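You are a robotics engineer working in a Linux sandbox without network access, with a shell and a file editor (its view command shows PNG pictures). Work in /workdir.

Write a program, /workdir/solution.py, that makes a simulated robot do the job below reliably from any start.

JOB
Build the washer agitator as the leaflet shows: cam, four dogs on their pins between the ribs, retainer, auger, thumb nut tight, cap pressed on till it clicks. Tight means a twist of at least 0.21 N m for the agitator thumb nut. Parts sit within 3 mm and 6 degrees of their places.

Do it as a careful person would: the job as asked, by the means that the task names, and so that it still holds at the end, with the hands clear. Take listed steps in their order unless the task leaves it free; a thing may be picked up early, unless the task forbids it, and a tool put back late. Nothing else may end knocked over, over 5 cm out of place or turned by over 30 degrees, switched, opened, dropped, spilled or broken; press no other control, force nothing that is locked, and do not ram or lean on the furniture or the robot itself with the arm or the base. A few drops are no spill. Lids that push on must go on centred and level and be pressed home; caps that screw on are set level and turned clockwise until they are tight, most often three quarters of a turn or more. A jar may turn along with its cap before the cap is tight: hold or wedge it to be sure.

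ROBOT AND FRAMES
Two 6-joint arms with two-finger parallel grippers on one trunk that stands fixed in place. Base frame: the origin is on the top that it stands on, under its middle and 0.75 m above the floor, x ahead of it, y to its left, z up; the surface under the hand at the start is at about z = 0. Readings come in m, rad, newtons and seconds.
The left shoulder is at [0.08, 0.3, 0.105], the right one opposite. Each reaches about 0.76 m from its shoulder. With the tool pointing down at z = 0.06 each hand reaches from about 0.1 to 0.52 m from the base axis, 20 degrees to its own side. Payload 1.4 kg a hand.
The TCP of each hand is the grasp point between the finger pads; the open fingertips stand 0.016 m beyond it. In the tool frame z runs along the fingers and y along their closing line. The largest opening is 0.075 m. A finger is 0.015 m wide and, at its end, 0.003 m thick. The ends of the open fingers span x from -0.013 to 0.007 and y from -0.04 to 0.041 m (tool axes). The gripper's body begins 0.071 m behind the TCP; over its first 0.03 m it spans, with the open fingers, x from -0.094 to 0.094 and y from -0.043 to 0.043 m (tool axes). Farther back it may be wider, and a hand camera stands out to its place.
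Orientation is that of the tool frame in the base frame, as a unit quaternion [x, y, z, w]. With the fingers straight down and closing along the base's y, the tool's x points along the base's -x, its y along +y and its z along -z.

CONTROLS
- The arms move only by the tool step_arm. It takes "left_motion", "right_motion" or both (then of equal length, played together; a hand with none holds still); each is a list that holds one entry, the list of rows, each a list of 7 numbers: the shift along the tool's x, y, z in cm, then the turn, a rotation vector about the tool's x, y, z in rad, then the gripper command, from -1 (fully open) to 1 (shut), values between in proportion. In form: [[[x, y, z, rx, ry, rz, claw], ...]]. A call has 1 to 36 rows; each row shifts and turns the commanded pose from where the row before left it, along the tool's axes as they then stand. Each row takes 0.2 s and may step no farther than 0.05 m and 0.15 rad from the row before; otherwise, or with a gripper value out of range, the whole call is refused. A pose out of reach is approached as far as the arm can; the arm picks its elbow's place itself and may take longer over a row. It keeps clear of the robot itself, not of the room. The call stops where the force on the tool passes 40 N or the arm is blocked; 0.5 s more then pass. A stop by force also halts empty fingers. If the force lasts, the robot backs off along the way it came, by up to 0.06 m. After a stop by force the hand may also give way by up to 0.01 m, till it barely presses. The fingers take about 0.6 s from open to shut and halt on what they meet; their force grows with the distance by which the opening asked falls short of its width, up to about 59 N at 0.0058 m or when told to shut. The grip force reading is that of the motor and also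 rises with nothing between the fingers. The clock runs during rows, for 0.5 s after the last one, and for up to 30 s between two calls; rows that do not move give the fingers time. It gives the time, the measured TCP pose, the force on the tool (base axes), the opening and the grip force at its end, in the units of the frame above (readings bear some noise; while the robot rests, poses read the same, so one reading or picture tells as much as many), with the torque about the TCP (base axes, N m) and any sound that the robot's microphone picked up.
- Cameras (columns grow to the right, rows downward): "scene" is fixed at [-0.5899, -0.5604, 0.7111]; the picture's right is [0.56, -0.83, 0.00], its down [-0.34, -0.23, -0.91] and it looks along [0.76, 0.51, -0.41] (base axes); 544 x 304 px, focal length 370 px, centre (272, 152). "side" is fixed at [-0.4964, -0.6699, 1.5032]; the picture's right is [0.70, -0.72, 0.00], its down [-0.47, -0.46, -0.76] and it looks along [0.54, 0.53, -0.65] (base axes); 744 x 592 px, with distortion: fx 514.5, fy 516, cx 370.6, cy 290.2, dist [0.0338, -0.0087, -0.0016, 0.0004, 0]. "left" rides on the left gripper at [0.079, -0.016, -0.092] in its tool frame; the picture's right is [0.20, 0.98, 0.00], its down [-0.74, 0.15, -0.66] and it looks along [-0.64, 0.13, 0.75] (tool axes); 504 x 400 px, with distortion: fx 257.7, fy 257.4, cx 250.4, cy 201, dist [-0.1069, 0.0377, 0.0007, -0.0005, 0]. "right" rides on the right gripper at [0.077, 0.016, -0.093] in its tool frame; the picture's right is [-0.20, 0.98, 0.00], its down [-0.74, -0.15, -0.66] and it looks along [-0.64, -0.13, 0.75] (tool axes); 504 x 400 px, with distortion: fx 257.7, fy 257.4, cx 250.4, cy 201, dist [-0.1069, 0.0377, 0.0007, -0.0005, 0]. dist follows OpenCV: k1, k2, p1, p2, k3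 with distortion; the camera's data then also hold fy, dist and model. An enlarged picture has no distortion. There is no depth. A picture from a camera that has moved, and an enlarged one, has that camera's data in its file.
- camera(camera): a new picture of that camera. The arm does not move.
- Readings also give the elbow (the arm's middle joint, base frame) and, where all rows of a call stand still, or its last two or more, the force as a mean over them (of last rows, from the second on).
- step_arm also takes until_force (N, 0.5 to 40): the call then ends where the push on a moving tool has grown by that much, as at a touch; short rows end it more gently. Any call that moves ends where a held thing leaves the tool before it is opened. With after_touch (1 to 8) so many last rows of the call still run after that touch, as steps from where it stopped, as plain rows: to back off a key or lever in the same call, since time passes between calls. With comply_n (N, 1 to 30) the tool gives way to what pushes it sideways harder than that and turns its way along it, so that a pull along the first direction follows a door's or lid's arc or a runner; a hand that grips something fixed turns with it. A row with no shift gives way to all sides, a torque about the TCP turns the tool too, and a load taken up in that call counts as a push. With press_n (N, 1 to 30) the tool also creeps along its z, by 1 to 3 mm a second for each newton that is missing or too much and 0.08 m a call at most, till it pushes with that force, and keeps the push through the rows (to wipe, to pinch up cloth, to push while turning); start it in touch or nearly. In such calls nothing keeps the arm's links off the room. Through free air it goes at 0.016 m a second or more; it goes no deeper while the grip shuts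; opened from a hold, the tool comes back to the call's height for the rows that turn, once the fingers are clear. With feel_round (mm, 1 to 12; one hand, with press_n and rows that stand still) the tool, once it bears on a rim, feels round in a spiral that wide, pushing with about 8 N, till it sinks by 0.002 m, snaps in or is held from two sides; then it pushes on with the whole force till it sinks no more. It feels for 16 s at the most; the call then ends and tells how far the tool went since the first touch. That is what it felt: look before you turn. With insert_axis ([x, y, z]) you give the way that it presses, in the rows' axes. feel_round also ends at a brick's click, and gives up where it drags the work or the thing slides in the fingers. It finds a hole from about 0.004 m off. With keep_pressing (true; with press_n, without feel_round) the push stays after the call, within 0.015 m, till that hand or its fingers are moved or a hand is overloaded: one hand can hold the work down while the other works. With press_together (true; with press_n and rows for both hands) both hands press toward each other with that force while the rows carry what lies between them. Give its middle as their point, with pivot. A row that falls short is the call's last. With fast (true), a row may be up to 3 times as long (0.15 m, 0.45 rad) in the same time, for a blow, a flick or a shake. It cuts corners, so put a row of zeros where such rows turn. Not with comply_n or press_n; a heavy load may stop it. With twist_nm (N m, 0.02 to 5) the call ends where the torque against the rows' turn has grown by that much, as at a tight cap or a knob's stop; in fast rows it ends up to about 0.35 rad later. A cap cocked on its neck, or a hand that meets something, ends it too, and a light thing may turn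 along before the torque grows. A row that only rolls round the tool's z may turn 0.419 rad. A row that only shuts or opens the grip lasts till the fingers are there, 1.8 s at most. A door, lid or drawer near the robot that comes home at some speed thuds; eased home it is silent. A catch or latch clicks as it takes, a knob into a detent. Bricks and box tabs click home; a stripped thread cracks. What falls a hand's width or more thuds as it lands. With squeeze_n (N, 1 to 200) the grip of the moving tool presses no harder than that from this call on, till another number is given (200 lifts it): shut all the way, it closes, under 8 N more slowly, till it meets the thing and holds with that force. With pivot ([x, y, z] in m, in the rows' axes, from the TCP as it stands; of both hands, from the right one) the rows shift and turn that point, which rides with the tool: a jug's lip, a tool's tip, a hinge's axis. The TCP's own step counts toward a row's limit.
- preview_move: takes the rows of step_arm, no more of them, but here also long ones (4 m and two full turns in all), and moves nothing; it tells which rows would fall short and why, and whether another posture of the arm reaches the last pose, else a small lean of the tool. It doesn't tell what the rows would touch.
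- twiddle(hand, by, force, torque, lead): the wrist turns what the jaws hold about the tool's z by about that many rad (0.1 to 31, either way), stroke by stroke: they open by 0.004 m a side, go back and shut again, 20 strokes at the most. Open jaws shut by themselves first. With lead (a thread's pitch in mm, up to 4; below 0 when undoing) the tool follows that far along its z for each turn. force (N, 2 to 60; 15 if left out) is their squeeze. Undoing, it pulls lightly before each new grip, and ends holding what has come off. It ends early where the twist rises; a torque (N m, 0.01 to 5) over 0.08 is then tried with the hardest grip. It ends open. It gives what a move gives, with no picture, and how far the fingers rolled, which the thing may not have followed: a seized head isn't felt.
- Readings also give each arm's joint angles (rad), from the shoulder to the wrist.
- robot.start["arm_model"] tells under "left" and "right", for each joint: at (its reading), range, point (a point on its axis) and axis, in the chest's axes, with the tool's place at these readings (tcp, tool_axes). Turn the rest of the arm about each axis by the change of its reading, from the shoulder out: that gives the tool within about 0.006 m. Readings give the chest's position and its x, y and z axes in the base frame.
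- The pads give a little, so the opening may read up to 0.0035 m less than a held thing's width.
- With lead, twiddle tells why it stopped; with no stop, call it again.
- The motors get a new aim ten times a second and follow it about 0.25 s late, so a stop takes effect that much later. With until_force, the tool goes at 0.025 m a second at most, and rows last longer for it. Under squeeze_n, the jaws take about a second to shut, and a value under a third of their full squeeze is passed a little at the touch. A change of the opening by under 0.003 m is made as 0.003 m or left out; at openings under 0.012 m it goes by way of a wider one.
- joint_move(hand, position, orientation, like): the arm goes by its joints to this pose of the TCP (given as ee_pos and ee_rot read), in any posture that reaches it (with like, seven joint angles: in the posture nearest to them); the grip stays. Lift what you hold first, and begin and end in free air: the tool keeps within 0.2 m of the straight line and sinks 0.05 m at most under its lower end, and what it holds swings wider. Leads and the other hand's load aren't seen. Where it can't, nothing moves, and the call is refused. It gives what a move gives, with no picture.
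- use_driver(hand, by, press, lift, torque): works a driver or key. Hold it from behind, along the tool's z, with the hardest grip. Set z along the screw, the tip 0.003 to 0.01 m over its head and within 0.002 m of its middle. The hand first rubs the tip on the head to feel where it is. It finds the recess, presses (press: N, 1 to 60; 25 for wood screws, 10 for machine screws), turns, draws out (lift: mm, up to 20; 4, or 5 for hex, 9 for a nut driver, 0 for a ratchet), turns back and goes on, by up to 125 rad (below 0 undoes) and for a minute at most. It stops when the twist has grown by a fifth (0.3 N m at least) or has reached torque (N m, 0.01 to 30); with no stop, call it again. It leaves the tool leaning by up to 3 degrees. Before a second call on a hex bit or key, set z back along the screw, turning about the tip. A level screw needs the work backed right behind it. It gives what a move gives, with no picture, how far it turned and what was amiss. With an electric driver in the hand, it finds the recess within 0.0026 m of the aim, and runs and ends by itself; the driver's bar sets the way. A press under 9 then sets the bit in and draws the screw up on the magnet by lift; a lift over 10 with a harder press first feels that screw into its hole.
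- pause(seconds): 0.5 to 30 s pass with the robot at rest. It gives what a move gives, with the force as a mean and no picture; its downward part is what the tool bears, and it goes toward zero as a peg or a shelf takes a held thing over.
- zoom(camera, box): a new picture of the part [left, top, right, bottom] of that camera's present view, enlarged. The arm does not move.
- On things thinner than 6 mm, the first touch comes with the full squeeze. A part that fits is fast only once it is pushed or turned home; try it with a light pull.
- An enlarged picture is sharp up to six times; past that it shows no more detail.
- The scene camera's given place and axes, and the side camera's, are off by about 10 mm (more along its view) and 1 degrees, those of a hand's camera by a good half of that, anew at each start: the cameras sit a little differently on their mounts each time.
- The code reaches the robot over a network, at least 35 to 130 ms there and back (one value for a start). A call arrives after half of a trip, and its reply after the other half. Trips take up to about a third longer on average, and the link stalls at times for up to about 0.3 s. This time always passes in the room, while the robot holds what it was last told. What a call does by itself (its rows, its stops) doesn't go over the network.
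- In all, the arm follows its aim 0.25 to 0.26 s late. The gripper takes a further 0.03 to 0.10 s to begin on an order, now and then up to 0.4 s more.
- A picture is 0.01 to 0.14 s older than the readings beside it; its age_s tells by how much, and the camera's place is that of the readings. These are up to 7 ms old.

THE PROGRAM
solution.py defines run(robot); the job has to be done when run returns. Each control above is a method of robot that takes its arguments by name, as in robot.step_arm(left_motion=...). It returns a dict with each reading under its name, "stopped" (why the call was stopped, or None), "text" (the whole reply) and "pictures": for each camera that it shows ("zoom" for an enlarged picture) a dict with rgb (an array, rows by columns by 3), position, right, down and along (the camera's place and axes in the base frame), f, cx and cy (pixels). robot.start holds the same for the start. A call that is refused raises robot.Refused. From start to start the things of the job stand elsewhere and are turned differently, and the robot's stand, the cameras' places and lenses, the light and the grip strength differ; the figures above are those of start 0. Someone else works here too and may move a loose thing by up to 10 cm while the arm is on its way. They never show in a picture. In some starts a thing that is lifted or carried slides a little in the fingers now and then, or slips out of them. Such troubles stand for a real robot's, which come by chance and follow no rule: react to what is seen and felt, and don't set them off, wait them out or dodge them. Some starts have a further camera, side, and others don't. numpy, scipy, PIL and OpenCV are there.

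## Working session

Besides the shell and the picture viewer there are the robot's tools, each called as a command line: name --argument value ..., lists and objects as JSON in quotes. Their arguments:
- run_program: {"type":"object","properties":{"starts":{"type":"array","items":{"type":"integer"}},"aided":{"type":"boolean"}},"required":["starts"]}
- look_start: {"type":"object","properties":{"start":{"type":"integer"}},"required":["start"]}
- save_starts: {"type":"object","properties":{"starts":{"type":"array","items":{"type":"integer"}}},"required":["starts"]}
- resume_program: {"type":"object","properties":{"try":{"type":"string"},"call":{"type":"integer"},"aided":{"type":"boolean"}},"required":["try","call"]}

Start 0 reads:
time_s: 0.0
left_ee_pos: [0.3952, 0.2956, 0.1155]
left_ee_rot: [0.0, 1.0, -0.003, -0.012]
left_force: [-0.1, -0.7, -0.1]
left_torque: [-0.03, 0.0, 0.02]
left_opening: 0.075
left_gripper_force: 0.1
left_joint angles: [0.009, 0.442, 0.0, 1.325, 1.4, 1.564, 0.009]
left_elbow: [0.1929, 0.2989, 0.3439]
right_ee_pos: [0.3968, -0.2954, 0.1212]
right_ee_rot: [-0.001, 1.0, 0.004, -0.015]
right_force: [0.5, 0.9, 0.6]
right_torque: [-0.04, -0.02, 0.05]
right_opening: 0.075
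right_gripper_force: 0.0
right_joint angles: [0.009, 0.457, 0.0, 1.283, 1.433, 1.562, 0.007]
right_elbow: [0.196, -0.299, 0.3419]
chest position: [0.0001, -0.0001, 0.1049]
chest axes: [[1.0, 0.0, 0.0], [0.0, 1.0, 0.0], [0.0, 0.0, 1.0]]
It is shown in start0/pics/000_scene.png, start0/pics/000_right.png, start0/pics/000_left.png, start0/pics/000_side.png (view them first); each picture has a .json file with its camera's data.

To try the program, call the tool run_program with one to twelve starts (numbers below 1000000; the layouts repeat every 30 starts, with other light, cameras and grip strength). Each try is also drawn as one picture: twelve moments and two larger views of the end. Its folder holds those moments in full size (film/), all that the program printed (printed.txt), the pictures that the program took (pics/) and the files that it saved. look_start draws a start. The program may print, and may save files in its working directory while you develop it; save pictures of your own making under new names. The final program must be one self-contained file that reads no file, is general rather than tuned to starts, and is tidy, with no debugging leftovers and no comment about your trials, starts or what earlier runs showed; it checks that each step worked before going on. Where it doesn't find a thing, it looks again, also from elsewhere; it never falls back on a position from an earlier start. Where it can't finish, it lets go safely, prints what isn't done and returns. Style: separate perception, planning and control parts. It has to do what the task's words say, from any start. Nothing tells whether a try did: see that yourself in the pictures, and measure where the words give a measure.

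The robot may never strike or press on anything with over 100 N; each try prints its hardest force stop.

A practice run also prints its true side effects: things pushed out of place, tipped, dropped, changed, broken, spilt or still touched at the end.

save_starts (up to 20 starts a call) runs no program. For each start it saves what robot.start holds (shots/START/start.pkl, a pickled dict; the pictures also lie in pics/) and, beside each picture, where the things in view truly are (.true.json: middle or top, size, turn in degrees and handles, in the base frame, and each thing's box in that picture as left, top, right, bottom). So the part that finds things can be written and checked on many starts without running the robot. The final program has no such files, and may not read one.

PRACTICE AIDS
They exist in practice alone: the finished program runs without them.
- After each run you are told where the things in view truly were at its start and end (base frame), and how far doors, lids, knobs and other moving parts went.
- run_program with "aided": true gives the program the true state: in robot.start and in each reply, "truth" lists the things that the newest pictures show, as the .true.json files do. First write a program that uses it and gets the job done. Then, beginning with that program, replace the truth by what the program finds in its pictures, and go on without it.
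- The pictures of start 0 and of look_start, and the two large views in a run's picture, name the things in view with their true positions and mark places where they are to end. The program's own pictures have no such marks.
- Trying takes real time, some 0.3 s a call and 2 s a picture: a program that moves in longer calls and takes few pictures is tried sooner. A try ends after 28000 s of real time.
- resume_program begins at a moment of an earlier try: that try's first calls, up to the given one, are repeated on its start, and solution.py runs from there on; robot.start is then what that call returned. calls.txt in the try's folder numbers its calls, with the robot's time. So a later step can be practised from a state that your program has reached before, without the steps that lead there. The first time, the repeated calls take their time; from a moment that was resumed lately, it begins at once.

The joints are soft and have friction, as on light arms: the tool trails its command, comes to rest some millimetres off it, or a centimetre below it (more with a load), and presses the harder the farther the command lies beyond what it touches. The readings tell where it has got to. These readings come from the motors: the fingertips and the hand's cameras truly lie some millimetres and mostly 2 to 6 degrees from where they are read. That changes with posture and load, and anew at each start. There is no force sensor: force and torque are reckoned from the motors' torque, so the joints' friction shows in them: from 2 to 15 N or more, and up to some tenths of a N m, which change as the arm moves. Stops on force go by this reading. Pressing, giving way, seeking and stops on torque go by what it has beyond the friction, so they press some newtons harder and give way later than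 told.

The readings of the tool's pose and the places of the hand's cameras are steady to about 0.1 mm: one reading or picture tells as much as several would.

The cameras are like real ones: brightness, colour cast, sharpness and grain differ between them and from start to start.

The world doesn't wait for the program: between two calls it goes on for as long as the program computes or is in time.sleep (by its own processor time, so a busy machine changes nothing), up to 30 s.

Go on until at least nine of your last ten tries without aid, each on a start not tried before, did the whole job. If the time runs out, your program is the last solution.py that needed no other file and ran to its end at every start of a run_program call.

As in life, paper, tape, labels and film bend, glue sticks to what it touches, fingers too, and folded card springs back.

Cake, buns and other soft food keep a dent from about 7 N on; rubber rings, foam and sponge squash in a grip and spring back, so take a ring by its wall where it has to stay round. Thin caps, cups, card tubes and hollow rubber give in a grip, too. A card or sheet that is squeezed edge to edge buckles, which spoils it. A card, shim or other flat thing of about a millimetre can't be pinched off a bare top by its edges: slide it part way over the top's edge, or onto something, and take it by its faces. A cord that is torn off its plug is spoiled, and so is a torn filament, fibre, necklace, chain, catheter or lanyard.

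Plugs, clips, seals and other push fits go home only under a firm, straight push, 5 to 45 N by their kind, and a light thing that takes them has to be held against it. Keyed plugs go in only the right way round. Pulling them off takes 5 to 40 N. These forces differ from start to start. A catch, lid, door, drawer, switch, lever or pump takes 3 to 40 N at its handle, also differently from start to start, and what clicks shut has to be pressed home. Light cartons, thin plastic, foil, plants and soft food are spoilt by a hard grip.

```bash
cd /workdir; ls -laR . | head -50; nproc; free -g; python3 -c "import numpy, scipy, cv2; print(numpy.__version__, scipy.__version__, cv2.__version__)"; pip list 2>/dev/null
```

```text
.:
total 16
drwxr-xr-x  4 agent agent 4096 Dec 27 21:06 .
drwxr-xr-x 22 root  root  4096 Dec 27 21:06 ..
drwxr-xr-x  2 agent agent 4096 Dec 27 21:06 pics
drwxr-xr-x  3 agent agent 4096 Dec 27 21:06 start0

./pics:
total 8
drwxr-xr-x 2 agent agent 4096 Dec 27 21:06 .
drwxr-xr-x 4 agent agent 4096 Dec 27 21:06 ..

./start0:
total 12
drwxr-xr-x 3 agent agent 4096 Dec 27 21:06 .
drwxr-xr-x 4 agent agent 4096 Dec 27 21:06 ..
drwxr-xr-x 2 agent agent 4096 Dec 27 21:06 pics

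./start0/pics:
total 1572
drwxr-xr-x 2 agent agent   4096 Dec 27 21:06 .
drwxr-xr-x 3 agent agent   4096 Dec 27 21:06 ..
-rw-r--r-- 1 agent agent    277 Jan  1  1970 000_left.json
-rw-r--r-- 1 agent agent 280741 Jan  1  1970 000_left.png
-rw-r--r-- 1 agent agent    278 Jan  1  1970 000_right.json
-rw-r--r-- 1 agent agent 277445 Jan  1  1970 000_right.png
-rw-r--r-- 1 agent agent    200 Jan  1  1970 000_scene.json
-rw-r--r-- 1 agent agent 269460 Jan  1  1970 000_scene.png
-rw-r--r-- 1 agent agent    279 Jan  1  1970 000_side.json
-rw-r--r-- 1 agent agent 751081 Jan  1  1970 000_side.png
2
               total        used        free      shared  buff/cache   available
Mem:               3           0           3           0           0           3
Swap:              0           0           0
2.3.5 1.16.1 4.12.0
```

View /workdir/start0/pics/000_scene.png

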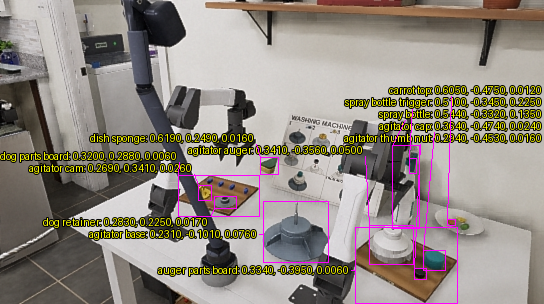

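View /workdir/start0/pics/000_side.png

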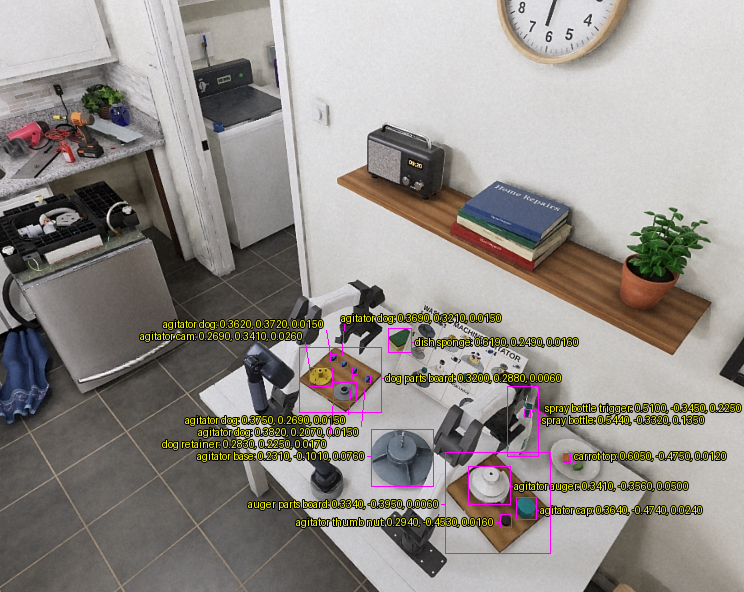

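View /workdir/start0/pics/000_left.png

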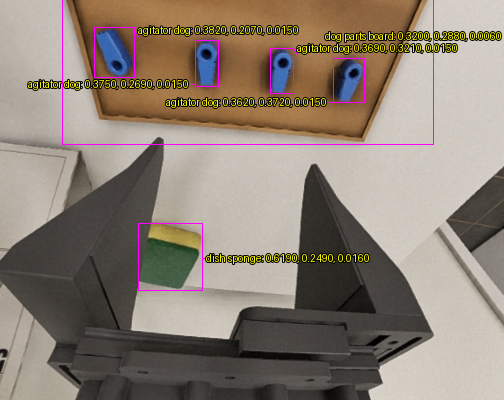

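View /workdir/start0/pics/000_right.png

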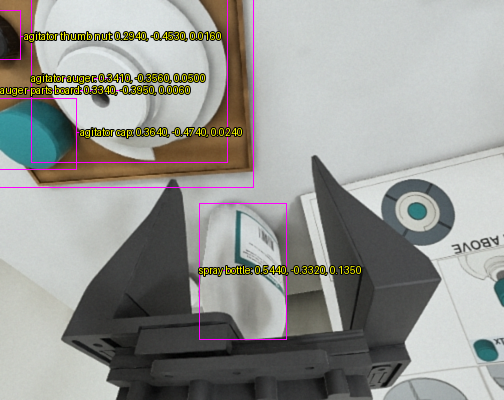

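save_starts --starts '[0,1,2,3,4,5,6,7,8,9,10,11,12,13,14,15,16,17,18,19]'

```text
shots/0: start.pkl, pics/000_scene.true.json, pics/000_right.true.json, pics/000_left.true.json, pics/000_side.true.json
shots/1: start.pkl, pics/000_scene.true.json, pics/000_right.true.json, pics/000_left.true.json, pics/000_side.true.json
shots/2: start.pkl, pics/000_scene.true.json, pics/000_right.true.json, pics/000_left.true.json, pics/000_side.true.json
shots/3: start.pkl, pics/000_scene.true.json, pics/000_right.true.json, pics/000_left.true.json, pics/000_side.true.json
shots/4: start.pkl, pics/000_scene.true.json, pics/000_right.true.json, pics/000_left.true.json, pics/000_side.true.json
shots/5: start.pkl, pics/000_scene.true.json, pics/000_right.true.json, pics/000_left.true.json, pics/000_side.true.json
shots/6: start.pkl, pics/000_scene.true.json, pics/000_right.true.json, pics/000_left.true.json, pics/000_side.true.json
shots/7: start.pkl, pics/000_scene.true.json, pics/000_right.true.json, pics/000_left.true.json, pics/000_side.true.json
shots/8: start.pkl, pics/000_scene.true.json, pics/000_right.true.json, pics/000_left.true.json, pics/000_side.true.json
shots/9: start.pkl, pics/000_scene.true.json, pics/000_right.true.json, pics/000_left.true.json, pics/000_side.true.json
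shots/10: start.pkl, pics/000_scene.true.json, pics/000_right.true.json, pics/000_left.true.json, pics/000_side.true.json
shots/11: start.pkl, pics/000_scene.true.json, pics/000_right.true.json, pics/000_left.true.json, pics/000_side.true.json
shots/12: start.pkl, pics/000_scene.true.json, pics/000_right.true.json, pics/000_left.true.json, pics/000_side.true.json
shots/13: start.pkl, pics/000_scene.true.json, pics/000_right.true.json, pics/000_left.true.json, pics/000_side.true.json
shots/14: start.pkl, pics/000_scene.true.json, pics/000_right.true.json, pics/000_left.true.json, pics/000_side.true.json
shots/15: start.pkl, pics/000_scene.true.json, pics/000_right.true.json, pics/000_left.true.json, pics/000_side.true.json
shots/16: start.pkl, pics/000_scene.true.json, pics/000_right.true.json, pics/000_left.true.json, pics/000_side.true.json
shots/17: start.pkl, pics/000_scene.true.json, pics/000_right.true.json, pics/000_left.true.json, pics/000_side.true.json
shots/18: start.pkl, pics/000_scene.true.json, pics/000_right.true.json, pics/000_left.true.json, pics/000_side.true.json
shots/19: start.pkl, pics/000_scene.true.json, pics/000_right.true.json, pics/000_left.true.json, pics/000_side.true.json
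```

```bash
cd /workdir; cat start0/pics/*.json; ls shots shots/0 shots/0/pics
```

```text
{"position": [0.3184, 0.2808, 0.2097], "right": [-0.2032, 0.9791, -0.0046], "down": [0.753, 0.1592, 0.6385], "along": [0.6259, 0.1263, -0.7696], "f": 257.7, "cx": 250.4, "cy": 201.0, "fy": 257.4, "dist": [-0.1069, 0.0377, 0.0007, -0.0005, 0], "model": "radial", "age_s": 0.048}{"position": [0.322, -0.2796, 0.2176], "right": [0.2009, 0.9797, -0.0002], "down": [0.7565, -0.155, 0.6354], "along": [0.6224, -0.1278, -0.7723], "f": 257.7, "cx": 250.4, "cy": 201.0, "fy": 257.4, "dist": [-0.1069, 0.0377, 0.0007, -0.0005, 0], "model": "radial", "age_s": 0.032}{"position": [-0.5899, -0.5604, 0.7111], "right": [0.5613, -0.8276, 0.0], "down": [-0.3381, -0.2293, -0.9127], "along": [0.7554, 0.5123, -0.4085], "f": 370.1, "cx": 272.0, "cy": 152.0, "age_s": 0.041}{"position": [-0.4964, -0.6699, 1.5032], "right": [0.6985, -0.7156, 0.0], "down": [-0.4667, -0.4555, -0.7581], "along": [0.5425, 0.5295, -0.6521], "f": 514.5, "cx": 370.6, "cy": 290.2, "fy": 516.0, "dist": [0.0338, -0.0087, -0.0016, 0.0004, 0], "model": "radial", "age_s": 0.017}shots:
0
1
10
11
12
13
14
15
16
17
18
19
2
3
4
5
6
7
8
9

shots/0:
pics
start.pkl

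shots/0/pics:
000_left.json
000_left.png
000_left.true.json
000_right.json
000_right.png
000_right.true.json
000_scene.json
000_scene.png
000_scene.true.json
000_side.json
000_side.png
000_side.true.json
```

```bash
cd /workdir; cat shots/0/pics/000_side.true.json; echo; python3 -c "
import pickle
s=pickle.load(open('shots/0/start.pkl','rb'))
for k,v in s.items():
    if k=='pictures':
        for c,p in v.items(): print(c,{a:(b.shape if a=='rgb' else b) for a,b in p.items()})
    else: print(k,v)
"
```

```text
{"time_s": 0.0, "things": [{"name": "agitator base", "centre": [0.231, -0.101, 0.076], "size": [0.2, 0.2, 0.151], "yaw": 102.0, "tilt": 0, "foot_top_z": [0.0, 0.151], "box": [371, 429, 433, 486]}, {"name": "agitator cam", "centre": [0.269, 0.341, 0.026], "size": [0.086, 0.086, 0.036], "yaw": -83.0, "tilt": 0, "foot_top_z": [0.008, 0.044], "box": [309, 367, 332, 386]}, {"name": "agitator dog", "centre": [0.362, 0.372, 0.015], "size": [0.027, 0.014, 0.014], "yaw": 7.0, "tilt": 0, "foot_top_z": [0.008, 0.022], "box": [330, 354, 337, 361]}, {"name": "agitator dog", "centre": [0.369, 0.321, 0.015], "size": [0.027, 0.014, 0.014], "yaw": 7.0, "tilt": 0, "foot_top_z": [0.008, 0.022], "box": [341, 361, 347, 367]}, {"name": "agitator dog", "centre": [0.375, 0.269, 0.015], "size": [0.027, 0.014, 0.014], "yaw": 7.0, "tilt": 0, "foot_top_z": [0.008, 0.022], "box": [352, 367, 357, 374]}, {"name": "agitator dog", "centre": [0.382, 0.207, 0.015], "size": [0.027, 0.014, 0.014], "yaw": -155.0, "tilt": 0, "foot_top_z": [0.008, 0.022], "box": [365, 375, 370, 383]}, {"name": "dog retainer", "centre": [0.283, 0.225, 0.017], "size": [0.082, 0.082, 0.017], "yaw": -83.0, "tilt": 0, "foot_top_z": [0.008, 0.025], "box": [333, 382, 356, 401]}, {"name": "agitator auger", "centre": [0.341, -0.356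, 0.05], "size": [0.122, 0.122, 0.084], "yaw": -100.0, "tilt": 0, "foot_top_z": [0.008, 0.092], "box": [468, 466, 510, 504]}, {"name": "agitator thumb nut", "centre": [0.294, -0.453, 0.016], "size": [0.028, 0.028, 0.015], "yaw": 180.0, "tilt": 0, "foot_top_z": [0.008, 0.023], "box": [500, 514, 511, 527]}, {"name": "agitator cap", "centre": [0.364, -0.474, 0.024], "size": [0.053, 0.053, 0.031], "yaw": -100.0, "tilt": 0, "foot_top_z": [0.008, 0.039], "box": [516, 497, 536, 519]}, {"name": "dog parts board", "centre": [0.32, 0.288, 0.006], "size": [0.23, 0.21, 0.011], "yaw": -83.0, "tilt": 0, "foot_top_z": [0.0, 0.011], "box": [299, 347, 381, 412]}, {"name": "spray bottle", "centre": [0.544, -0.332, 0.135], "size": [0.111, 0.058, 0.27], "yaw": 21.0, "tilt": 0, "foot_top_z": [0.0, 0.27], "box": [507, 386, 538, 456]}, {"name": "spray bottle trigger", "centre": [0.51, -0.345, 0.225], "handles": [[0.503, -0.347, 0.22]], "moves": "turns", "axis": [0.36, -0.93, 0.0], "pivot": [0.513, -0.343, 0.248], "now": -0.0, "shut_open": [0.0, 20.0], "box": [524, 409, 530, 417]}, {"name": "auger parts board", "centre": [0.334, -0.395, 0.006], "size": [0.23, 0.21, 0.011], "yaw": -100.0, "tilt": 0, "foot_top_z": [0.0, 0.011], "box": [445, 452, 550, 553]}, {"name": "dish sponge", "centre": [0.619, 0.249, 0.016], "corners": [[0.581, 0.287, 0.003], [0.57, 0.228, 0.003], [0.658, 0.211, 0.017], [0.669, 0.27, 0.003]], "top_z": 0.032, "box": [388, 328, 411, 352]}, {"name": "carrot top", "centre": [0.605, -0.475, 0.012], "size": [0.036, 0.022, 0.014], "yaw": -154.0, "tilt": 9, "foot_top_z": [0.003, 0.021], "box": [563, 453, 570, 462]}]}
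stopped None
text time_s: 0.0
left_ee_pos: [0.3952, 0.2956, 0.1155]
left_ee_rot: [0.0, 1.0, -0.003, -0.012]
left_force: [-0.1, -0.7, -0.1]
left_torque: [-0.03, 0.0, 0.02]
left_opening: 0.075
left_gripper_force: 0.1
left_joint angles: [0.009, 0.442, 0.0, 1.325, 1.4, 1.564, 0.009]
left_elbow: [0.1929, 0.2989, 0.3439]
right_ee_pos: [0.3968, -0.2954, 0.1212]
right_ee_rot: [-0.001, 1.0, 0.004, -0.015]
right_force: [0.5, 0.9, 0.6]
right_torque: [-0.04, -0.02, 0.05]
right_opening: 0.075
right_gripper_force: 0.0
right_joint angles: [0.009, 0.457, 0.0, 1.283, 1.433, 1.562, 0.007]
right_elbow: [0.196, -0.299, 0.3419]
chest position: [0.0001, -0.0001, 0.1049]
chest axes: [[1.0, 0.0, 0.0], [0.0, 1.0, 0.0], [0.0, 0.0, 1.0]]
time_s 0.0
left_ee_pos [0.3952, 0.2956, 0.1155]
left_ee_rot [0.0, 1.0, -0.003, -0.012]
left_force [-0.1, -0.7, -0.1]
left_torque [-0.03, 0.0, 0.02]
left_opening 0.075
left_gripper_force 0.1
left_joint angles [0.009, 0.442, 0.0, 1.325, 1.4, 1.564, 0.009]
left_elbow [0.1929, 0.2989, 0.3439]
right_ee_pos [0.3968, -0.2954, 0.1212]
right_ee_rot [-0.001, 1.0, 0.004, -0.015]
right_force [0.5, 0.9, 0.6]
right_torque [-0.04, -0.02, 0.05]
right_opening 0.075
right_gripper_force 0.0
right_joint angles [0.009, 0.457, 0.0, 1.283, 1.433, 1.562, 0.007]
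right_elbow [0.196, -0.299, 0.3419]
chest position [0.0001, -0.0001, 0.1049]
chest axes [[1.0, 0.0, 0.0], [0.0, 1.0, 0.0], [0.0, 0.0, 1.0]]
scene {'position': array([-0.5899, -0.5604,  0.7111]), 'right': array([ 0.5613, -0.8276,  0.    ]), 'down': array([-0.3381, -0.2293, -0.9127]), 'along': array([ 0.7554,  0.5123, -0.4085]), 'f': 370.1, 'cx': 272.0, 'cy': 152.0, 'age_s': 0.041, 'rgb': (304, 544, 3)}
right {'position': array([ 0.322 , -0.2796,  0.2176]), 'right': array([ 2.009e-01,  9.797e-01, -2.000e-04]), 'down': array([ 0.7565, -0.155 ,  0.6354]), 'along': array([ 0.6224, -0.1278, -0.7723]), 'f': 257.7, 'cx': 250.4, 'cy': 201.0, 'fy': 257.4, 'dist': array([-0.1069,  0.0377,  0.0007, -0.0005,  0.    ]), 'model': 'radial', 'age_s': 0.032, 'rgb': (400, 504, 3)}
left {'position': array([0.3184, 0.2808, 0.2097]), 'right': array([-0.2032,  0.9791, -0.0046]), 'down': array([0.753 , 0.1592, 0.6385]), 'along': array([ 0.6259,  0.1263, -0.7696]), 'f': 257.7, 'cx': 250.4, 'cy': 201.0, 'fy': 257.4, 'dist': array([-0.1069,  0.0377,  0.0007, -0.0005,  0.    ]), 'model': 'radial', 'age_s': 0.048, 'rgb': (400, 504, 3)}
side {'position': array([-0.4964, -0.6699,  1.5032]), 'right': array([ 0.6985, -0.7156,  0.    ]), 'down': array([-0.4667, -0.4555, -0.7581]), 'along': array([ 0.5425,  0.5295, -0.6521]), 'f': 514.5, 'cx': 370.6, 'cy': 290.2, 'fy': 516.0, 'dist': array([ 0.0338, -0.0087, -0.0016,  0.0004,  0.    ]), 'model': 'radial', 'age_s': 0.017, 'rgb': (592, 744, 3)}
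arm_model {'left': {'at': [0.0082, 0.44227, 0.00017, 1.32418, 1.39975, 1.56364, 0.00838], 'range': [[-2.58309, 3.01942], [-1.53589, 2.05949], [0.0, 0.0], [0.03491, 3.05433], [-1.53589, 1.53589], [0.03491, 3.10669], [-2.05949, 2.05949]], 'point': [[0.06, 0.3, -0.0409], [0.08, 0.2998, 0.0], [0.08, 0.2998, 0.0], [0.193, 0.2989, 0.2386], [0.445, 0.2968, 0.2499], [0.4826, 0.2966, 0.1749], [0.4423, 0.2966, 0.1406]], 'axis': [[0.0, 0.0, -1.0], [0.0082, 1.0, 0.0], [0.0, 0.0, 0.0], [0.0082, 1.0, 0.0], [0.0082, 1.0, 0.0], [0.9997, -0.0082, -0.0245], [0.0246, 0.0069, 0.9997]], 'slides': [False, False, False, False, False, False, False], 'tcp': [0.3951, 0.2957, 0.0107], 'tool_axes': [[-0.9997, -0.0002, 0.0246], [-0.0003, 1.0, -0.0069], [-0.0246, -0.0069, -0.9997]]}, 'right': {'at': [0.0089, 0.45658, 0.0, 1.28212, 1.43204, 1.56277, 0.00646], 'range': [[-2.58309, 3.01942], [-1.53589, 2.05949], [0.0, 0.0], [0.03491, 3.05433], [-1.53589, 1.53589], [0.03491, 3.10669], [-2.05949, 2.05949]], 'point': [[0.06, -0.3, -0.0409], [0.08, -0.2998, 0.0], [0.08, -0.2998, 0.0], [0.1964, -0.2988, 0.237], [0.448, -0.2965, 0.2552], [0.4853, -0.2962, 0.1801], [0.4448, -0.2963, 0.146]], 'axis': [[0.0, 0.0, 1.0], [-0.0088, 1.0, 0.0], [0.0, 0.0, 0.0], [-0.0088, 1.0, 0.0], [-0.0088, 1.0, 0.0], [-0.9995, -0.0088, 0.0292], [-0.0293, 0.0078, -0.9995]], 'slides': [False, False, False, False, False, False, False], 'tcp': [0.3969, -0.2954, 0.0163], 'tool_axes': [[-0.9996, -0.0024, 0.0293], [-0.0022, 1.0, 0.0079], [-0.0293, 0.0078, -0.9995]]}}
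```

save_starts --starts '[20,21,22,23,24,25,26,27,28,29]'

```text
shots/20: start.pkl, pics/000_scene.true.json, pics/000_right.true.json, pics/000_left.true.json, pics/000_side.true.json
shots/21: start.pkl, pics/000_scene.true.json, pics/000_right.true.json, pics/000_left.true.json, pics/000_side.true.json
shots/22: start.pkl, pics/000_scene.true.json, pics/000_right.true.json, pics/000_left.true.json, pics/000_side.true.json
shots/23: start.pkl, pics/000_scene.true.json, pics/000_right.true.json, pics/000_left.true.json, pics/000_side.true.json
shots/24: start.pkl, pics/000_scene.true.json, pics/000_right.true.json, pics/000_left.true.json, pics/000_side.true.json
shots/25: start.pkl, pics/000_scene.true.json, pics/000_right.true.json, pics/000_left.true.json, pics/000_side.true.json
shots/26: start.pkl, pics/000_scene.true.json, pics/000_right.true.json, pics/000_left.true.json, pics/000_side.true.json
shots/27: start.pkl, pics/000_scene.true.json, pics/000_right.true.json, pics/000_left.true.json, pics/000_side.true.json
shots/28: start.pkl, pics/000_scene.true.json, pics/000_right.true.json, pics/000_left.true.json, pics/000_side.true.json
shots/29: start.pkl, pics/000_scene.true.json, pics/000_right.true.json, pics/000_left.true.json, pics/000_side.true.json
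```

```bash
cd /workdir; mkdir -p dev tmp; cat > dev/layouts.py <<'E'
import json,glob,pickle
for s in range(30):
    th={}
    for f in sorted(glob.glob(f'shots/{s}/pics/*.true.json')):
        for t in json.load(open(f))['things']:
            th[(t['name'],tuple(t['centre']))]=t
    st=pickle.load(open(f'shots/{s}/start.pkl','rb'))
    print('==',s,list(st['pictures']),st['left_ee_pos'],st['right_ee_pos'],st['chest position'])
    for (n,c),t in sorted(th.items()):
        if 'agit' in n or 'dog' in n or 'board' in n: print('   ',n,c,t.get('size'),t.get('yaw'),t.get('tilt'))
    print('    other:',[(n,c) for (n,c),t in th.items() if not('agit' in n or 'dog' in n or 'board' in n)])
E
python3 dev/layouts.py | head -130
```

```text
== 0 ['scene', 'right', 'left', 'side'] [0.3952, 0.2956, 0.1155] [0.3968, -0.2954, 0.1212] [0.0001, -0.0001, 0.1049]
    agitator auger (0.341, -0.356, 0.05) [0.122, 0.122, 0.084] -100.0 0
    agitator base (0.231, -0.101, 0.076) [0.2, 0.2, 0.151] 102.0 0
    agitator cam (0.269, 0.341, 0.026) [0.086, 0.086, 0.036] -83.0 0
    agitator cap (0.364, -0.474, 0.024) [0.053, 0.053, 0.031] -100.0 0
    agitator dog (0.362, 0.372, 0.015) [0.027, 0.014, 0.014] 7.0 0
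    agitator dog (0.369, 0.321, 0.015) [0.027, 0.014, 0.014] 7.0 0
    agitator dog (0.375, 0.269, 0.015) [0.027, 0.014, 0.014] 7.0 0
    agitator dog (0.382, 0.207, 0.015) [0.027, 0.014, 0.014] -155.0 0
    agitator thumb nut (0.294, -0.453, 0.016) [0.028, 0.028, 0.015] 180.0 0
    auger parts board (0.334, -0.395, 0.006) [0.23, 0.21, 0.011] -100.0 0
    dog parts board (0.32, 0.288, 0.006) [0.23, 0.21, 0.011] -83.0 0
    dog retainer (0.283, 0.225, 0.017) [0.082, 0.082, 0.017] -83.0 0
    other: [('spray bottle', (0.544, -0.332, 0.135)), ('spray bottle trigger', (0.51, -0.345, 0.225)), ('dish sponge', (0.619, 0.249, 0.016)), ('carrot top', (0.605, -0.475, 0.012))]
== 1 ['scene', 'right', 'left', 'side'] [0.3969, 0.2963, 0.1151] [0.3981, -0.2954, 0.1202] [-0.0001, -0.0, 0.1051]
    agitator auger (0.285, -0.426, 0.05) [0.122, 0.122, 0.084] -63.0 0
    agitator base (0.256, -0.114, 0.076) [0.2, 0.2, 0.151] 99.0 0
    agitator cam (0.276, 0.253, 0.026) [0.086, 0.086, 0.036] -90.0 0
    agitator cap (0.387, -0.514, 0.024) [0.053, 0.053, 0.031] 141.0 0
    agitator dog (0.373, 0.221, 0.015) [0.027, 0.014, 0.014] 0.0 0
    agitator dog (0.373, 0.273, 0.015) [0.027, 0.014, 0.014] 0.0 0
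    agitator dog (0.384, 0.178, 0.015) [0.027, 0.014, 0.014] 173.0 0
    agitator dog (0.394, 0.134, 0.015) [0.027, 0.014, 0.014] -172.0 0
    agitator thumb nut (0.285, -0.544, 0.016) [0.028, 0.028, 0.015] -41.0 0
    auger parts board (0.303, -0.462, 0.006) [0.23, 0.21, 0.011] -63.0 0
    dog parts board (0.32, 0.195, 0.006) [0.23, 0.21, 0.011] -90.0 0
    dog retainer (0.276, 0.137, 0.017) [0.082, 0.082, 0.017] -90.0 0
    washing machine agitator leaflet (0.589, -0.092, 0.133) [0.42, 0.193, 0.265] -93.0 0
    other: [('spray bottle', (0.606, -0.433, 0.135)), ('dish sponge', (0.646, 0.213, 0.016)), ('carrot top', (0.548, -0.555, 0.012))]
== 2 ['scene', 'right', 'left', 'side'] [0.3959, 0.2956, 0.114] [0.388, -0.2209, 0.1203] [-0.0, 0.0, 0.1049]
    agitator auger (0.266, -0.332, 0.05) [0.122, 0.122, 0.084] -82.0 0
    agitator base (0.211, -0.101, 0.076) [0.2, 0.2, 0.151] 84.0 0
    agitator cam (0.221, 0.359, 0.026) [0.086, 0.086, 0.036] -93.0 0
    agitator cap (0.345, -0.443, 0.024) [0.053, 0.053, 0.031] 62.0 0
    agitator dog (0.31, 0.218, 0.015) [0.027, 0.014, 0.014] -3.0 0
    agitator dog (0.316, 0.322, 0.015) [0.027, 0.014, 0.014] -3.0 0
    agitator dog (0.321, 0.277, 0.015) [0.027, 0.014, 0.014] 118.0 0
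    agitator dog (0.332, 0.374, 0.015) [0.027, 0.014, 0.014] -139.0 0
    agitator thumb nut (0.233, -0.459, 0.016) [0.028, 0.028, 0.015] 124.0 0
    auger parts board (0.271, -0.372, 0.006) [0.23, 0.21, 0.011] -82.0 0
    dog parts board (0.262, 0.299, 0.006) [0.23, 0.21, 0.011] -93.0 0
    dog retainer (0.215, 0.244, 0.017) [0.082, 0.082, 0.017] -93.0 0
    washing machine agitator leaflet (0.551, -0.023, 0.133) [0.42, 0.193, 0.265] -89.0 0
    other: [('spray bottle trigger', (0.511, -0.315, 0.225)), ('spray bottle', (0.548, -0.313, 0.135)), ('dish sponge', (0.582, 0.292, 0.016))]
== 3 ['scene', 'right', 'left', 'side'] [0.3967, 0.2958, 0.1153] [0.3983, -0.2957, 0.12] [-0.0001, 0.0, 0.1051]
    agitator auger (0.34, -0.453, 0.05) [0.122, 0.122, 0.084] -89.0 0
    agitator base (0.217, -0.161, 0.076) [0.2, 0.2, 0.151] -178.0 0
    agitator cam (0.326, 0.251, 0.026) [0.086, 0.086, 0.036] -88.0 0
    agitator cap (0.396, -0.574, 0.024) [0.053, 0.053, 0.031] 9.0 0
    agitator dog (0.41, 0.123, 0.015) [0.027, 0.014, 0.014] 40.0 0
    agitator dog (0.413, 0.179, 0.015) [0.027, 0.014, 0.014] 35.0 0
    agitator dog (0.418, 0.271, 0.015) [0.027, 0.014, 0.014] 56.0 0
    agitator dog (0.423, 0.223, 0.015) [0.027, 0.014, 0.014] 2.0 0
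    agitator thumb nut (0.298, -0.568, 0.016) [0.028, 0.028, 0.015] -89.0 0
    auger parts board (0.341, -0.493, 0.006) [0.23, 0.21, 0.011] -89.0 0
    dog parts board (0.372, 0.195, 0.006) [0.23, 0.21, 0.011] -88.0 0
    dog retainer (0.33, 0.136, 0.017) [0.082, 0.082, 0.017] -88.0 0
    washing machine agitator leaflet (0.602, -0.12, 0.133) [0.42, 0.193, 0.265] -91.0 0
    other: [('spray bottle', (0.546, -0.425, 0.135)), ('spray bottle trigger', (0.511, -0.436, 0.225)), ('dish sponge', (0.605, 0.177, 0.016))]
== 4 ['scene', 'right', 'left', 'side'] [0.3987, 0.2961, 0.1148] [0.3976, -0.2958, 0.1208] [0.0, -0.0001, 0.105]
    agitator auger (0.288, -0.408, 0.05) [0.122, 0.122, 0.084] -87.0 0
    agitator base (0.177, -0.109, 0.076) [0.2, 0.2, 0.151] 79.0 0
    agitator cam (0.226, 0.253, 0.026) [0.086, 0.086, 0.036] -90.0 0
    agitator cap (0.338, -0.518, 0.024) [0.053, 0.053, 0.031] -87.0 0
    agitator dog (0.323, 0.169, 0.015) [0.027, 0.014, 0.014] 0.0 0
    agitator dog (0.323, 0.221, 0.015) [0.027, 0.014, 0.014] 0.0 0
    agitator dog (0.325, 0.265, 0.015) [0.027, 0.014, 0.014] -177.0 0
    agitator dog (0.332, 0.134, 0.015) [0.027, 0.014, 0.014] -131.0 0
    agitator thumb nut (0.238, -0.507, 0.016) [0.028, 0.028, 0.015] 31.0 0
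    auger parts board (0.29, -0.448, 0.006) [0.23, 0.21, 0.011] -87.0 0
    dog parts board (0.27, 0.195, 0.006) [0.23, 0.21, 0.011] -90.0 0
    dog retainer (0.226, 0.137, 0.017) [0.082, 0.082, 0.017] -90.0 0
    washing machine agitator leaflet (0.529, -0.152, 0.133) [0.42, 0.193, 0.265] -90.0 0
    other: [('spray bottle trigger', (0.49, -0.432, 0.225)), ('spray bottle', (0.525, -0.442, 0.135)), ('dish sponge', (0.577, 0.128, 0.016))]
== 5 ['scene', 'right', 'left', 'side'] [0.3984, 0.2959, 0.1163] [0.3979, -0.2957, 0.1202] [-0.0002, 0.0001, 0.105]
    agitator auger (0.29, -0.455, 0.05) [0.122, 0.122, 0.084] -73.0 0
    agitator base (0.217, -0.131, 0.076) [0.2, 0.2, 0.151] 168.0 0
    agitator cam (0.276, 0.253, 0.026) [0.086, 0.086, 0.036] -90.0 0
    agitator cap (0.365, -0.549, 0.024) [0.053, 0.053, 0.031] -73.0 0
    agitator dog (0.373, 0.117, 0.015) [0.027, 0.014, 0.014] 0.0 0
    agitator dog (0.373, 0.169, 0.015) [0.027, 0.014, 0.014] 0.0 0
    agitator dog (0.373, 0.221, 0.015) [0.027, 0.014, 0.014] 0.0 0
    agitator dog (0.373, 0.273, 0.015) [0.027, 0.014, 0.014] 0.0 0
    agitator thumb nut (0.282, -0.577, 0.016) [0.028, 0.028, 0.015] -73.0 0
    auger parts board (0.302, -0.493, 0.006) [0.23, 0.21, 0.011] -73.0 0
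    dog parts board (0.32, 0.195, 0.006) [0.23, 0.21, 0.011] -90.0 0
    dog retainer (0.293, 0.143, 0.017) [0.082, 0.082, 0.017] -171.0 0
    washing machine agitator leaflet (0.574, -0.103, 0.133) [0.42, 0.193, 0.265] -91.0 0
    other: [('dish sponge', (0.568, 0.202, 0.016)), ('spray bottle trigger', (0.556, -0.443, 0.225)), ('spray bottle', (0.592, -0.448, 0.135))]
== 6 ['scene', 'right', 'left', 'side'] [0.3985, 0.2959, 0.1204] [0.3973, -0.2959, 0.1209] [0.0, 0.0001, 0.1049]
    agitator auger (0.327, -0.347, 0.05) [0.122, 0.122, 0.084] -75.0 0
    agitator base (0.206, -0.095, 0.076) [0.2, 0.2, 0.151] -83.0 0
    agitator cam (0.276, 0.353, 0.026) [0.086, 0.086, 0.036] -90.0 0
    agitator cap (0.398, -0.444, 0.024) [0.053, 0.053, 0.031] -75.0 0
    agitator dog (0.355, 0.222, 0.015) [0.027, 0.014, 0.014] 3.0 0
    agitator dog (0.373, 0.269, 0.015) [0.027, 0.014, 0.014] 0.0 0
    agitator dog (0.373, 0.321, 0.015) [0.027, 0.014, 0.014] 0.0 0
    agitator dog (0.373, 0.373, 0.015) [0.027, 0.014, 0.014] 0.0 0
    agitator thumb nut (0.305, -0.454, 0.016) [0.028, 0.028, 0.015] 73.0 0
    auger parts board (0.337, -0.386, 0.006) [0.23, 0.21, 0.011] -75.0 0
    dog parts board (0.32, 0.295, 0.006) [0.23, 0.21, 0.011] -90.0 0
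    dog retainer (0.276, 0.237, 0.017) [0.082, 0.082, 0.017] -90.0 0
    other: [('dish sponge', (0.586, 0.265, 0.016)), ('spray bottle trigger', (0.599, -0.348, 0.225)), ('spray bottle', (0.635, -0.355, 0.135)), ('carrot top', (0.591, -0.493, 0.012))]
== 7 ['scene', 'right', 'left', 'side'] [0.3973, 0.2959, 0.1138] [0.2471, -0.4907, 0.1195] [-0.0001, 0.0002, 0.105]
    agitator auger (0.319, -0.405, 0.05) [0.122, 0.122, 0.084] -85.0 0
    agitator base (0.243, -0.13, 0.076) [0.2, 0.2, 0.151] -101.0 0
    agitator cam (0.291, 0.244, 0.026) [0.086, 0.086, 0.036] 8.0 0
    agitator cap (0.374, -0.512, 0.024) [0.053, 0.053, 0.031] -85.0 0
    agitator dog (0.373, 0.117, 0.015) [0.027, 0.014, 0.014] 0.0 0
    agitator dog (0.373, 0.221, 0.015) [0.027, 0.014, 0.014] 0.0 0
    agitator dog (0.373, 0.273, 0.015) [0.027, 0.014, 0.014] 0.0 0
    agitator dog (0.378, 0.188, 0.015) [0.027, 0.014, 0.014] 154.0 0
    agitator thumb nut (0.287, -0.523, 0.016) [0.028, 0.028, 0.015] -85.0 0
    auger parts board (0.323, -0.445, 0.006) [0.23, 0.21, 0.011] -85.0 0
    dog parts board (0.32, 0.195, 0.006) [0.23, 0.21, 0.011] -90.0 0
    dog retainer (0.276, 0.137, 0.017) [0.082, 0.082, 0.017] -90.0 0
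    other: [('dish sponge', (0.641, 0.16, 0.016)), ('spray bottle trigger', (0.567, -0.451, 0.225)), ('carrot top', (0.563, -0.586, 0.012)), ('spray bottle', (0.604, -0.446, 0.135))]
== 8 ['scene', 'right', 'left', 'side'] [0.3972, 0.2951, 0.1141] [0.3971, -0.2957, 0.1207] [0.0002, -0.0001, 0.105]
    agitator auger (0.305, -0.368, 0.05) [0.122, 0.122, 0.084] -90.0 0
    agitator base (0.254, -0.152, 0.076) [0.2, 0.2, 0.151] 81.0 0
    agitator cam (0.232, 0.287, 0.026) [0.086, 0.086, 0.036] -81.0 0
    agitator cap (0.35, -0.479, 0.024) [0.053, 0.053, 0.031] -90.0 0
    agitator dog (0.324, 0.323, 0.015) [0.027, 0.014, 0.014] 9.0 0
    agitator dog (0.332, 0.272, 0.015) [0.027, 0.014, 0.014] 9.0 0
    agitator dog (0.341, 0.22, 0.015) [0.027, 0.014, 0.014] 9.0 0
    agitator dog (0.368, 0.158, 0.015) [0.027, 0.014, 0.014] 66.0 0
    agitator thumb nut (0.262, -0.482, 0.016) [0.028, 0.028, 0.015] -90.0 0
    auger parts board (0.305, -0.408, 0.006) [0.23, 0.21, 0.011] -90.0 0
    dog parts board (0.285, 0.237, 0.006) [0.23, 0.21, 0.011] -81.0 0
    dog retainer (0.251, 0.173, 0.017) [0.082, 0.082, 0.017] -81.0 0Traceback (most recent call last):
  File "/workdir/dev/layouts.py", line 10, in <module>
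    if 'agit' in n or 'dog' in n or 'board' in n: print('   ',n,c,t.get('size'),t.get('yaw'),t.get('tilt'))
                                                  ~~~~~^^^^^^^^^^^^^^^^^^^^^^^^^^^^^^^^^^^^^^^^^^^^^^^^^^^^
BrokenPipeError: [Errno 32] Broken pipe
```

```bash
cd /workdir; cat > solution.py <<'E'
import numpy as np
from PIL import Image
def run(robot):
    r=robot.zoom(camera='scene',box=[275,105,395,205]); print(r['text'], {k:v for k,v in r['pictures']['zoom'].items() if k!='rgb'}, r['pictures']['zoom']['rgb'].shape)
    r=robot.zoom(camera='scene',box=[255,190,345,270])
    r=robot.zoom(camera='scene',box=[170,165,270,225])
    r=robot.zoom(camera='scene',box=[350,215,465,304])
    r=robot.zoom(camera='side',box=[410,295,535,420])
    r=robot.zoom(camera='side',box=[360,415,445,495])
    r=robot.zoom(camera='side',box=[290,335,390,420])
    r=robot.zoom(camera='side',box=[440,445,560,560])
    r=robot.zoom(camera='left',box=[80,10,240,110])
E
```

```text
(no output)
```

run_program --starts '[0]'

```text
start 0: the program ran to its end; ended at 1 s after 9 calls; force stops 0; side effects: none; picture: runs/003_start0/film.png
truly, at the start (base frame, m): agitator base middle [0.231, -0.101, 0.076], turned 102.0 degrees; agitator cam middle [0.269, 0.341, 0.026], turned -83.0 degrees; agitator dog middle [0.362, 0.372, 0.015], turned 7.0 degrees; agitator dog middle [0.369, 0.321, 0.015], turned 7.0 degrees; agitator dog middle [0.375, 0.269, 0.015], turned 7.0 degrees; agitator dog middle [0.382, 0.207, 0.015], turned -155.0 degrees; dog retainer middle [0.283, 0.225, 0.017], turned -83.0 degrees; agitator auger middle [0.341, -0.356, 0.05], turned -100.0 degrees; agitator thumb nut middle [0.294, -0.453, 0.016], turned 180.0 degrees; agitator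 cap middle [0.364, -0.474, 0.024], turned -100.0 degrees; dog parts board middle [0.32, 0.288, 0.006], turned -83.0 degrees; spray bottle middle [0.544, -0.332, 0.135], turned 21.0 degrees; spray bottle trigger middle [0.51, -0.345, 0.225], turned to -0.0 degrees (shut 0.0, open 20.0); auger parts board middle [0.334, -0.395, 0.006], turned -100.0 degrees; dish sponge middle [0.619, 0.249, 0.016]; carrot top middle [0.605, -0.475, 0.012], turned -154.0 degrees
truly, at the end (base frame, m): agitator base middle [0.231, -0.101, 0.076], turned 102.0 degrees; agitator cam middle [0.269, 0.341, 0.026], turned -83.0 degrees; agitator dog middle [0.362, 0.372, 0.015], turned 7.0 degrees; agitator dog middle [0.369, 0.321, 0.015], turned 7.0 degrees; agitator dog middle [0.375, 0.269, 0.015], turned 7.0 degrees; agitator dog middle [0.382, 0.207, 0.015], turned -155.0 degrees; dog retainer middle [0.283, 0.225, 0.017], turned -83.0 degrees; agitator auger middle [0.341, -0.356, 0.05], turned -100.0 degrees; agitator thumb nut middle [0.294, -0.453, 0.016], turned 180.0 degrees; agitator cap middle [0.364, -0.474, 0.024], turned -100.0 degrees; dog parts board middle [0.32, 0.288, 0.006], turned -83.0 degrees; spray bottle middle [0.544, -0.332, 0.135], turned 21.0 degrees; spray bottle trigger middle [0.51, -0.345, 0.225], turned to -0.0 degrees (shut 0.0, open 20.0); auger parts board middle [0.334, -0.395, 0.006], turned -100.0 degrees; dish sponge middle [0.619, 0.249, 0.016]; carrot top middle [0.605, -0.475, 0.012], turned -154.0 degrees
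truly, parts that move: spray bottle trigger turns from 0 (shut) to 20 (open) degrees: -0 at the start, -0 to -0 on the way, -0 at the end
3.04 times; it has an f, cx and cy of its own {'position': array([-0.5899, -0.5604,  0.7111]), 'right': array([ 0.5613, -0.8276,  0.    ]), 'down': array([-0.3381, -0.2293, -0.9127]), 'along': array([ 0.7554,  0.5123, -0.4085]), 'f': 1125.1, 'cx': 80.5, 'cy': 142.9, 'age_s': 0.044} (304, 544, 3)
```

```bash
cd /workdir; ls -R runs/003_start0 | head -60; cat runs/003_start0/calls.txt
```

```text
runs/003_start0:
calls.txt
film
film.png
pics
printed.txt
solution.py

runs/003_start0/film:
00_0s.png
01_0s.png
02_0s.png
03_0s.png
04_0s.png
05_0s.png
06_1s.png
07_1s.png
08_1s.png
09_1s.png
10_1s.png
11_1s.png

runs/003_start0/pics:
000_left.json
000_left.png
000_right.json
000_right.png
000_scene.json
000_scene.png
000_side.json
000_side.png
001_zoom.json
001_zoom.png
002_zoom.json
002_zoom.png
003_zoom.json
003_zoom.png
004_zoom.json
004_zoom.png
005_zoom.json
005_zoom.png
006_zoom.json
006_zoom.png
007_zoom.json
007_zoom.png
008_zoom.json
008_zoom.png
009_zoom.json
009_zoom.png
1 0.1 s zoom
2 0.1 s zoom
3 0.2 s zoom
4 0.2 s zoom
5 0.3 s zoom
6 0.3 s zoom
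7 0.4 s zoom
8 0.5 s zoom
9 0.5 s zoom
```

```bash
cd /workdir; cat > dev/mont.py <<'E'
import sys
from PIL import Image, ImageDraw
# usage: mont.py out cols scale files...
out=sys.argv[1]; cols=int(sys.argv[2]); sc=float(sys.argv[3]); fs=sys.argv[4:]
ims=[Image.open(f).convert('RGB') for f in fs]
ims=[i.resize((int(i.width*sc),int(i.height*sc)),Image.LANCZOS) for i in ims]
w=max(i.width for i in ims); h=max(i.height for i in ims)
rows=(len(ims)+cols-1)//cols
M=Image.new('RGB',(w*cols,h*rows))
for k,i in enumerate(ims):
    ImageDraw.Draw(i).text((3,3),'/'.join(fs[k].split('/')[-3:]),fill=(255,0,0))
    M.paste(i,((k%cols)*w,(k//cols)*h))
M.save(out)
E
python3 dev/mont.py tmp/a.png 2 1.3 runs/003_start0/pics/00[1-4]_zoom.png;python3 dev/mont.py tmp/b.png 2 1 runs/003_start0/pics/00[5-8]_zoom.png
```

```text
(no output)
```

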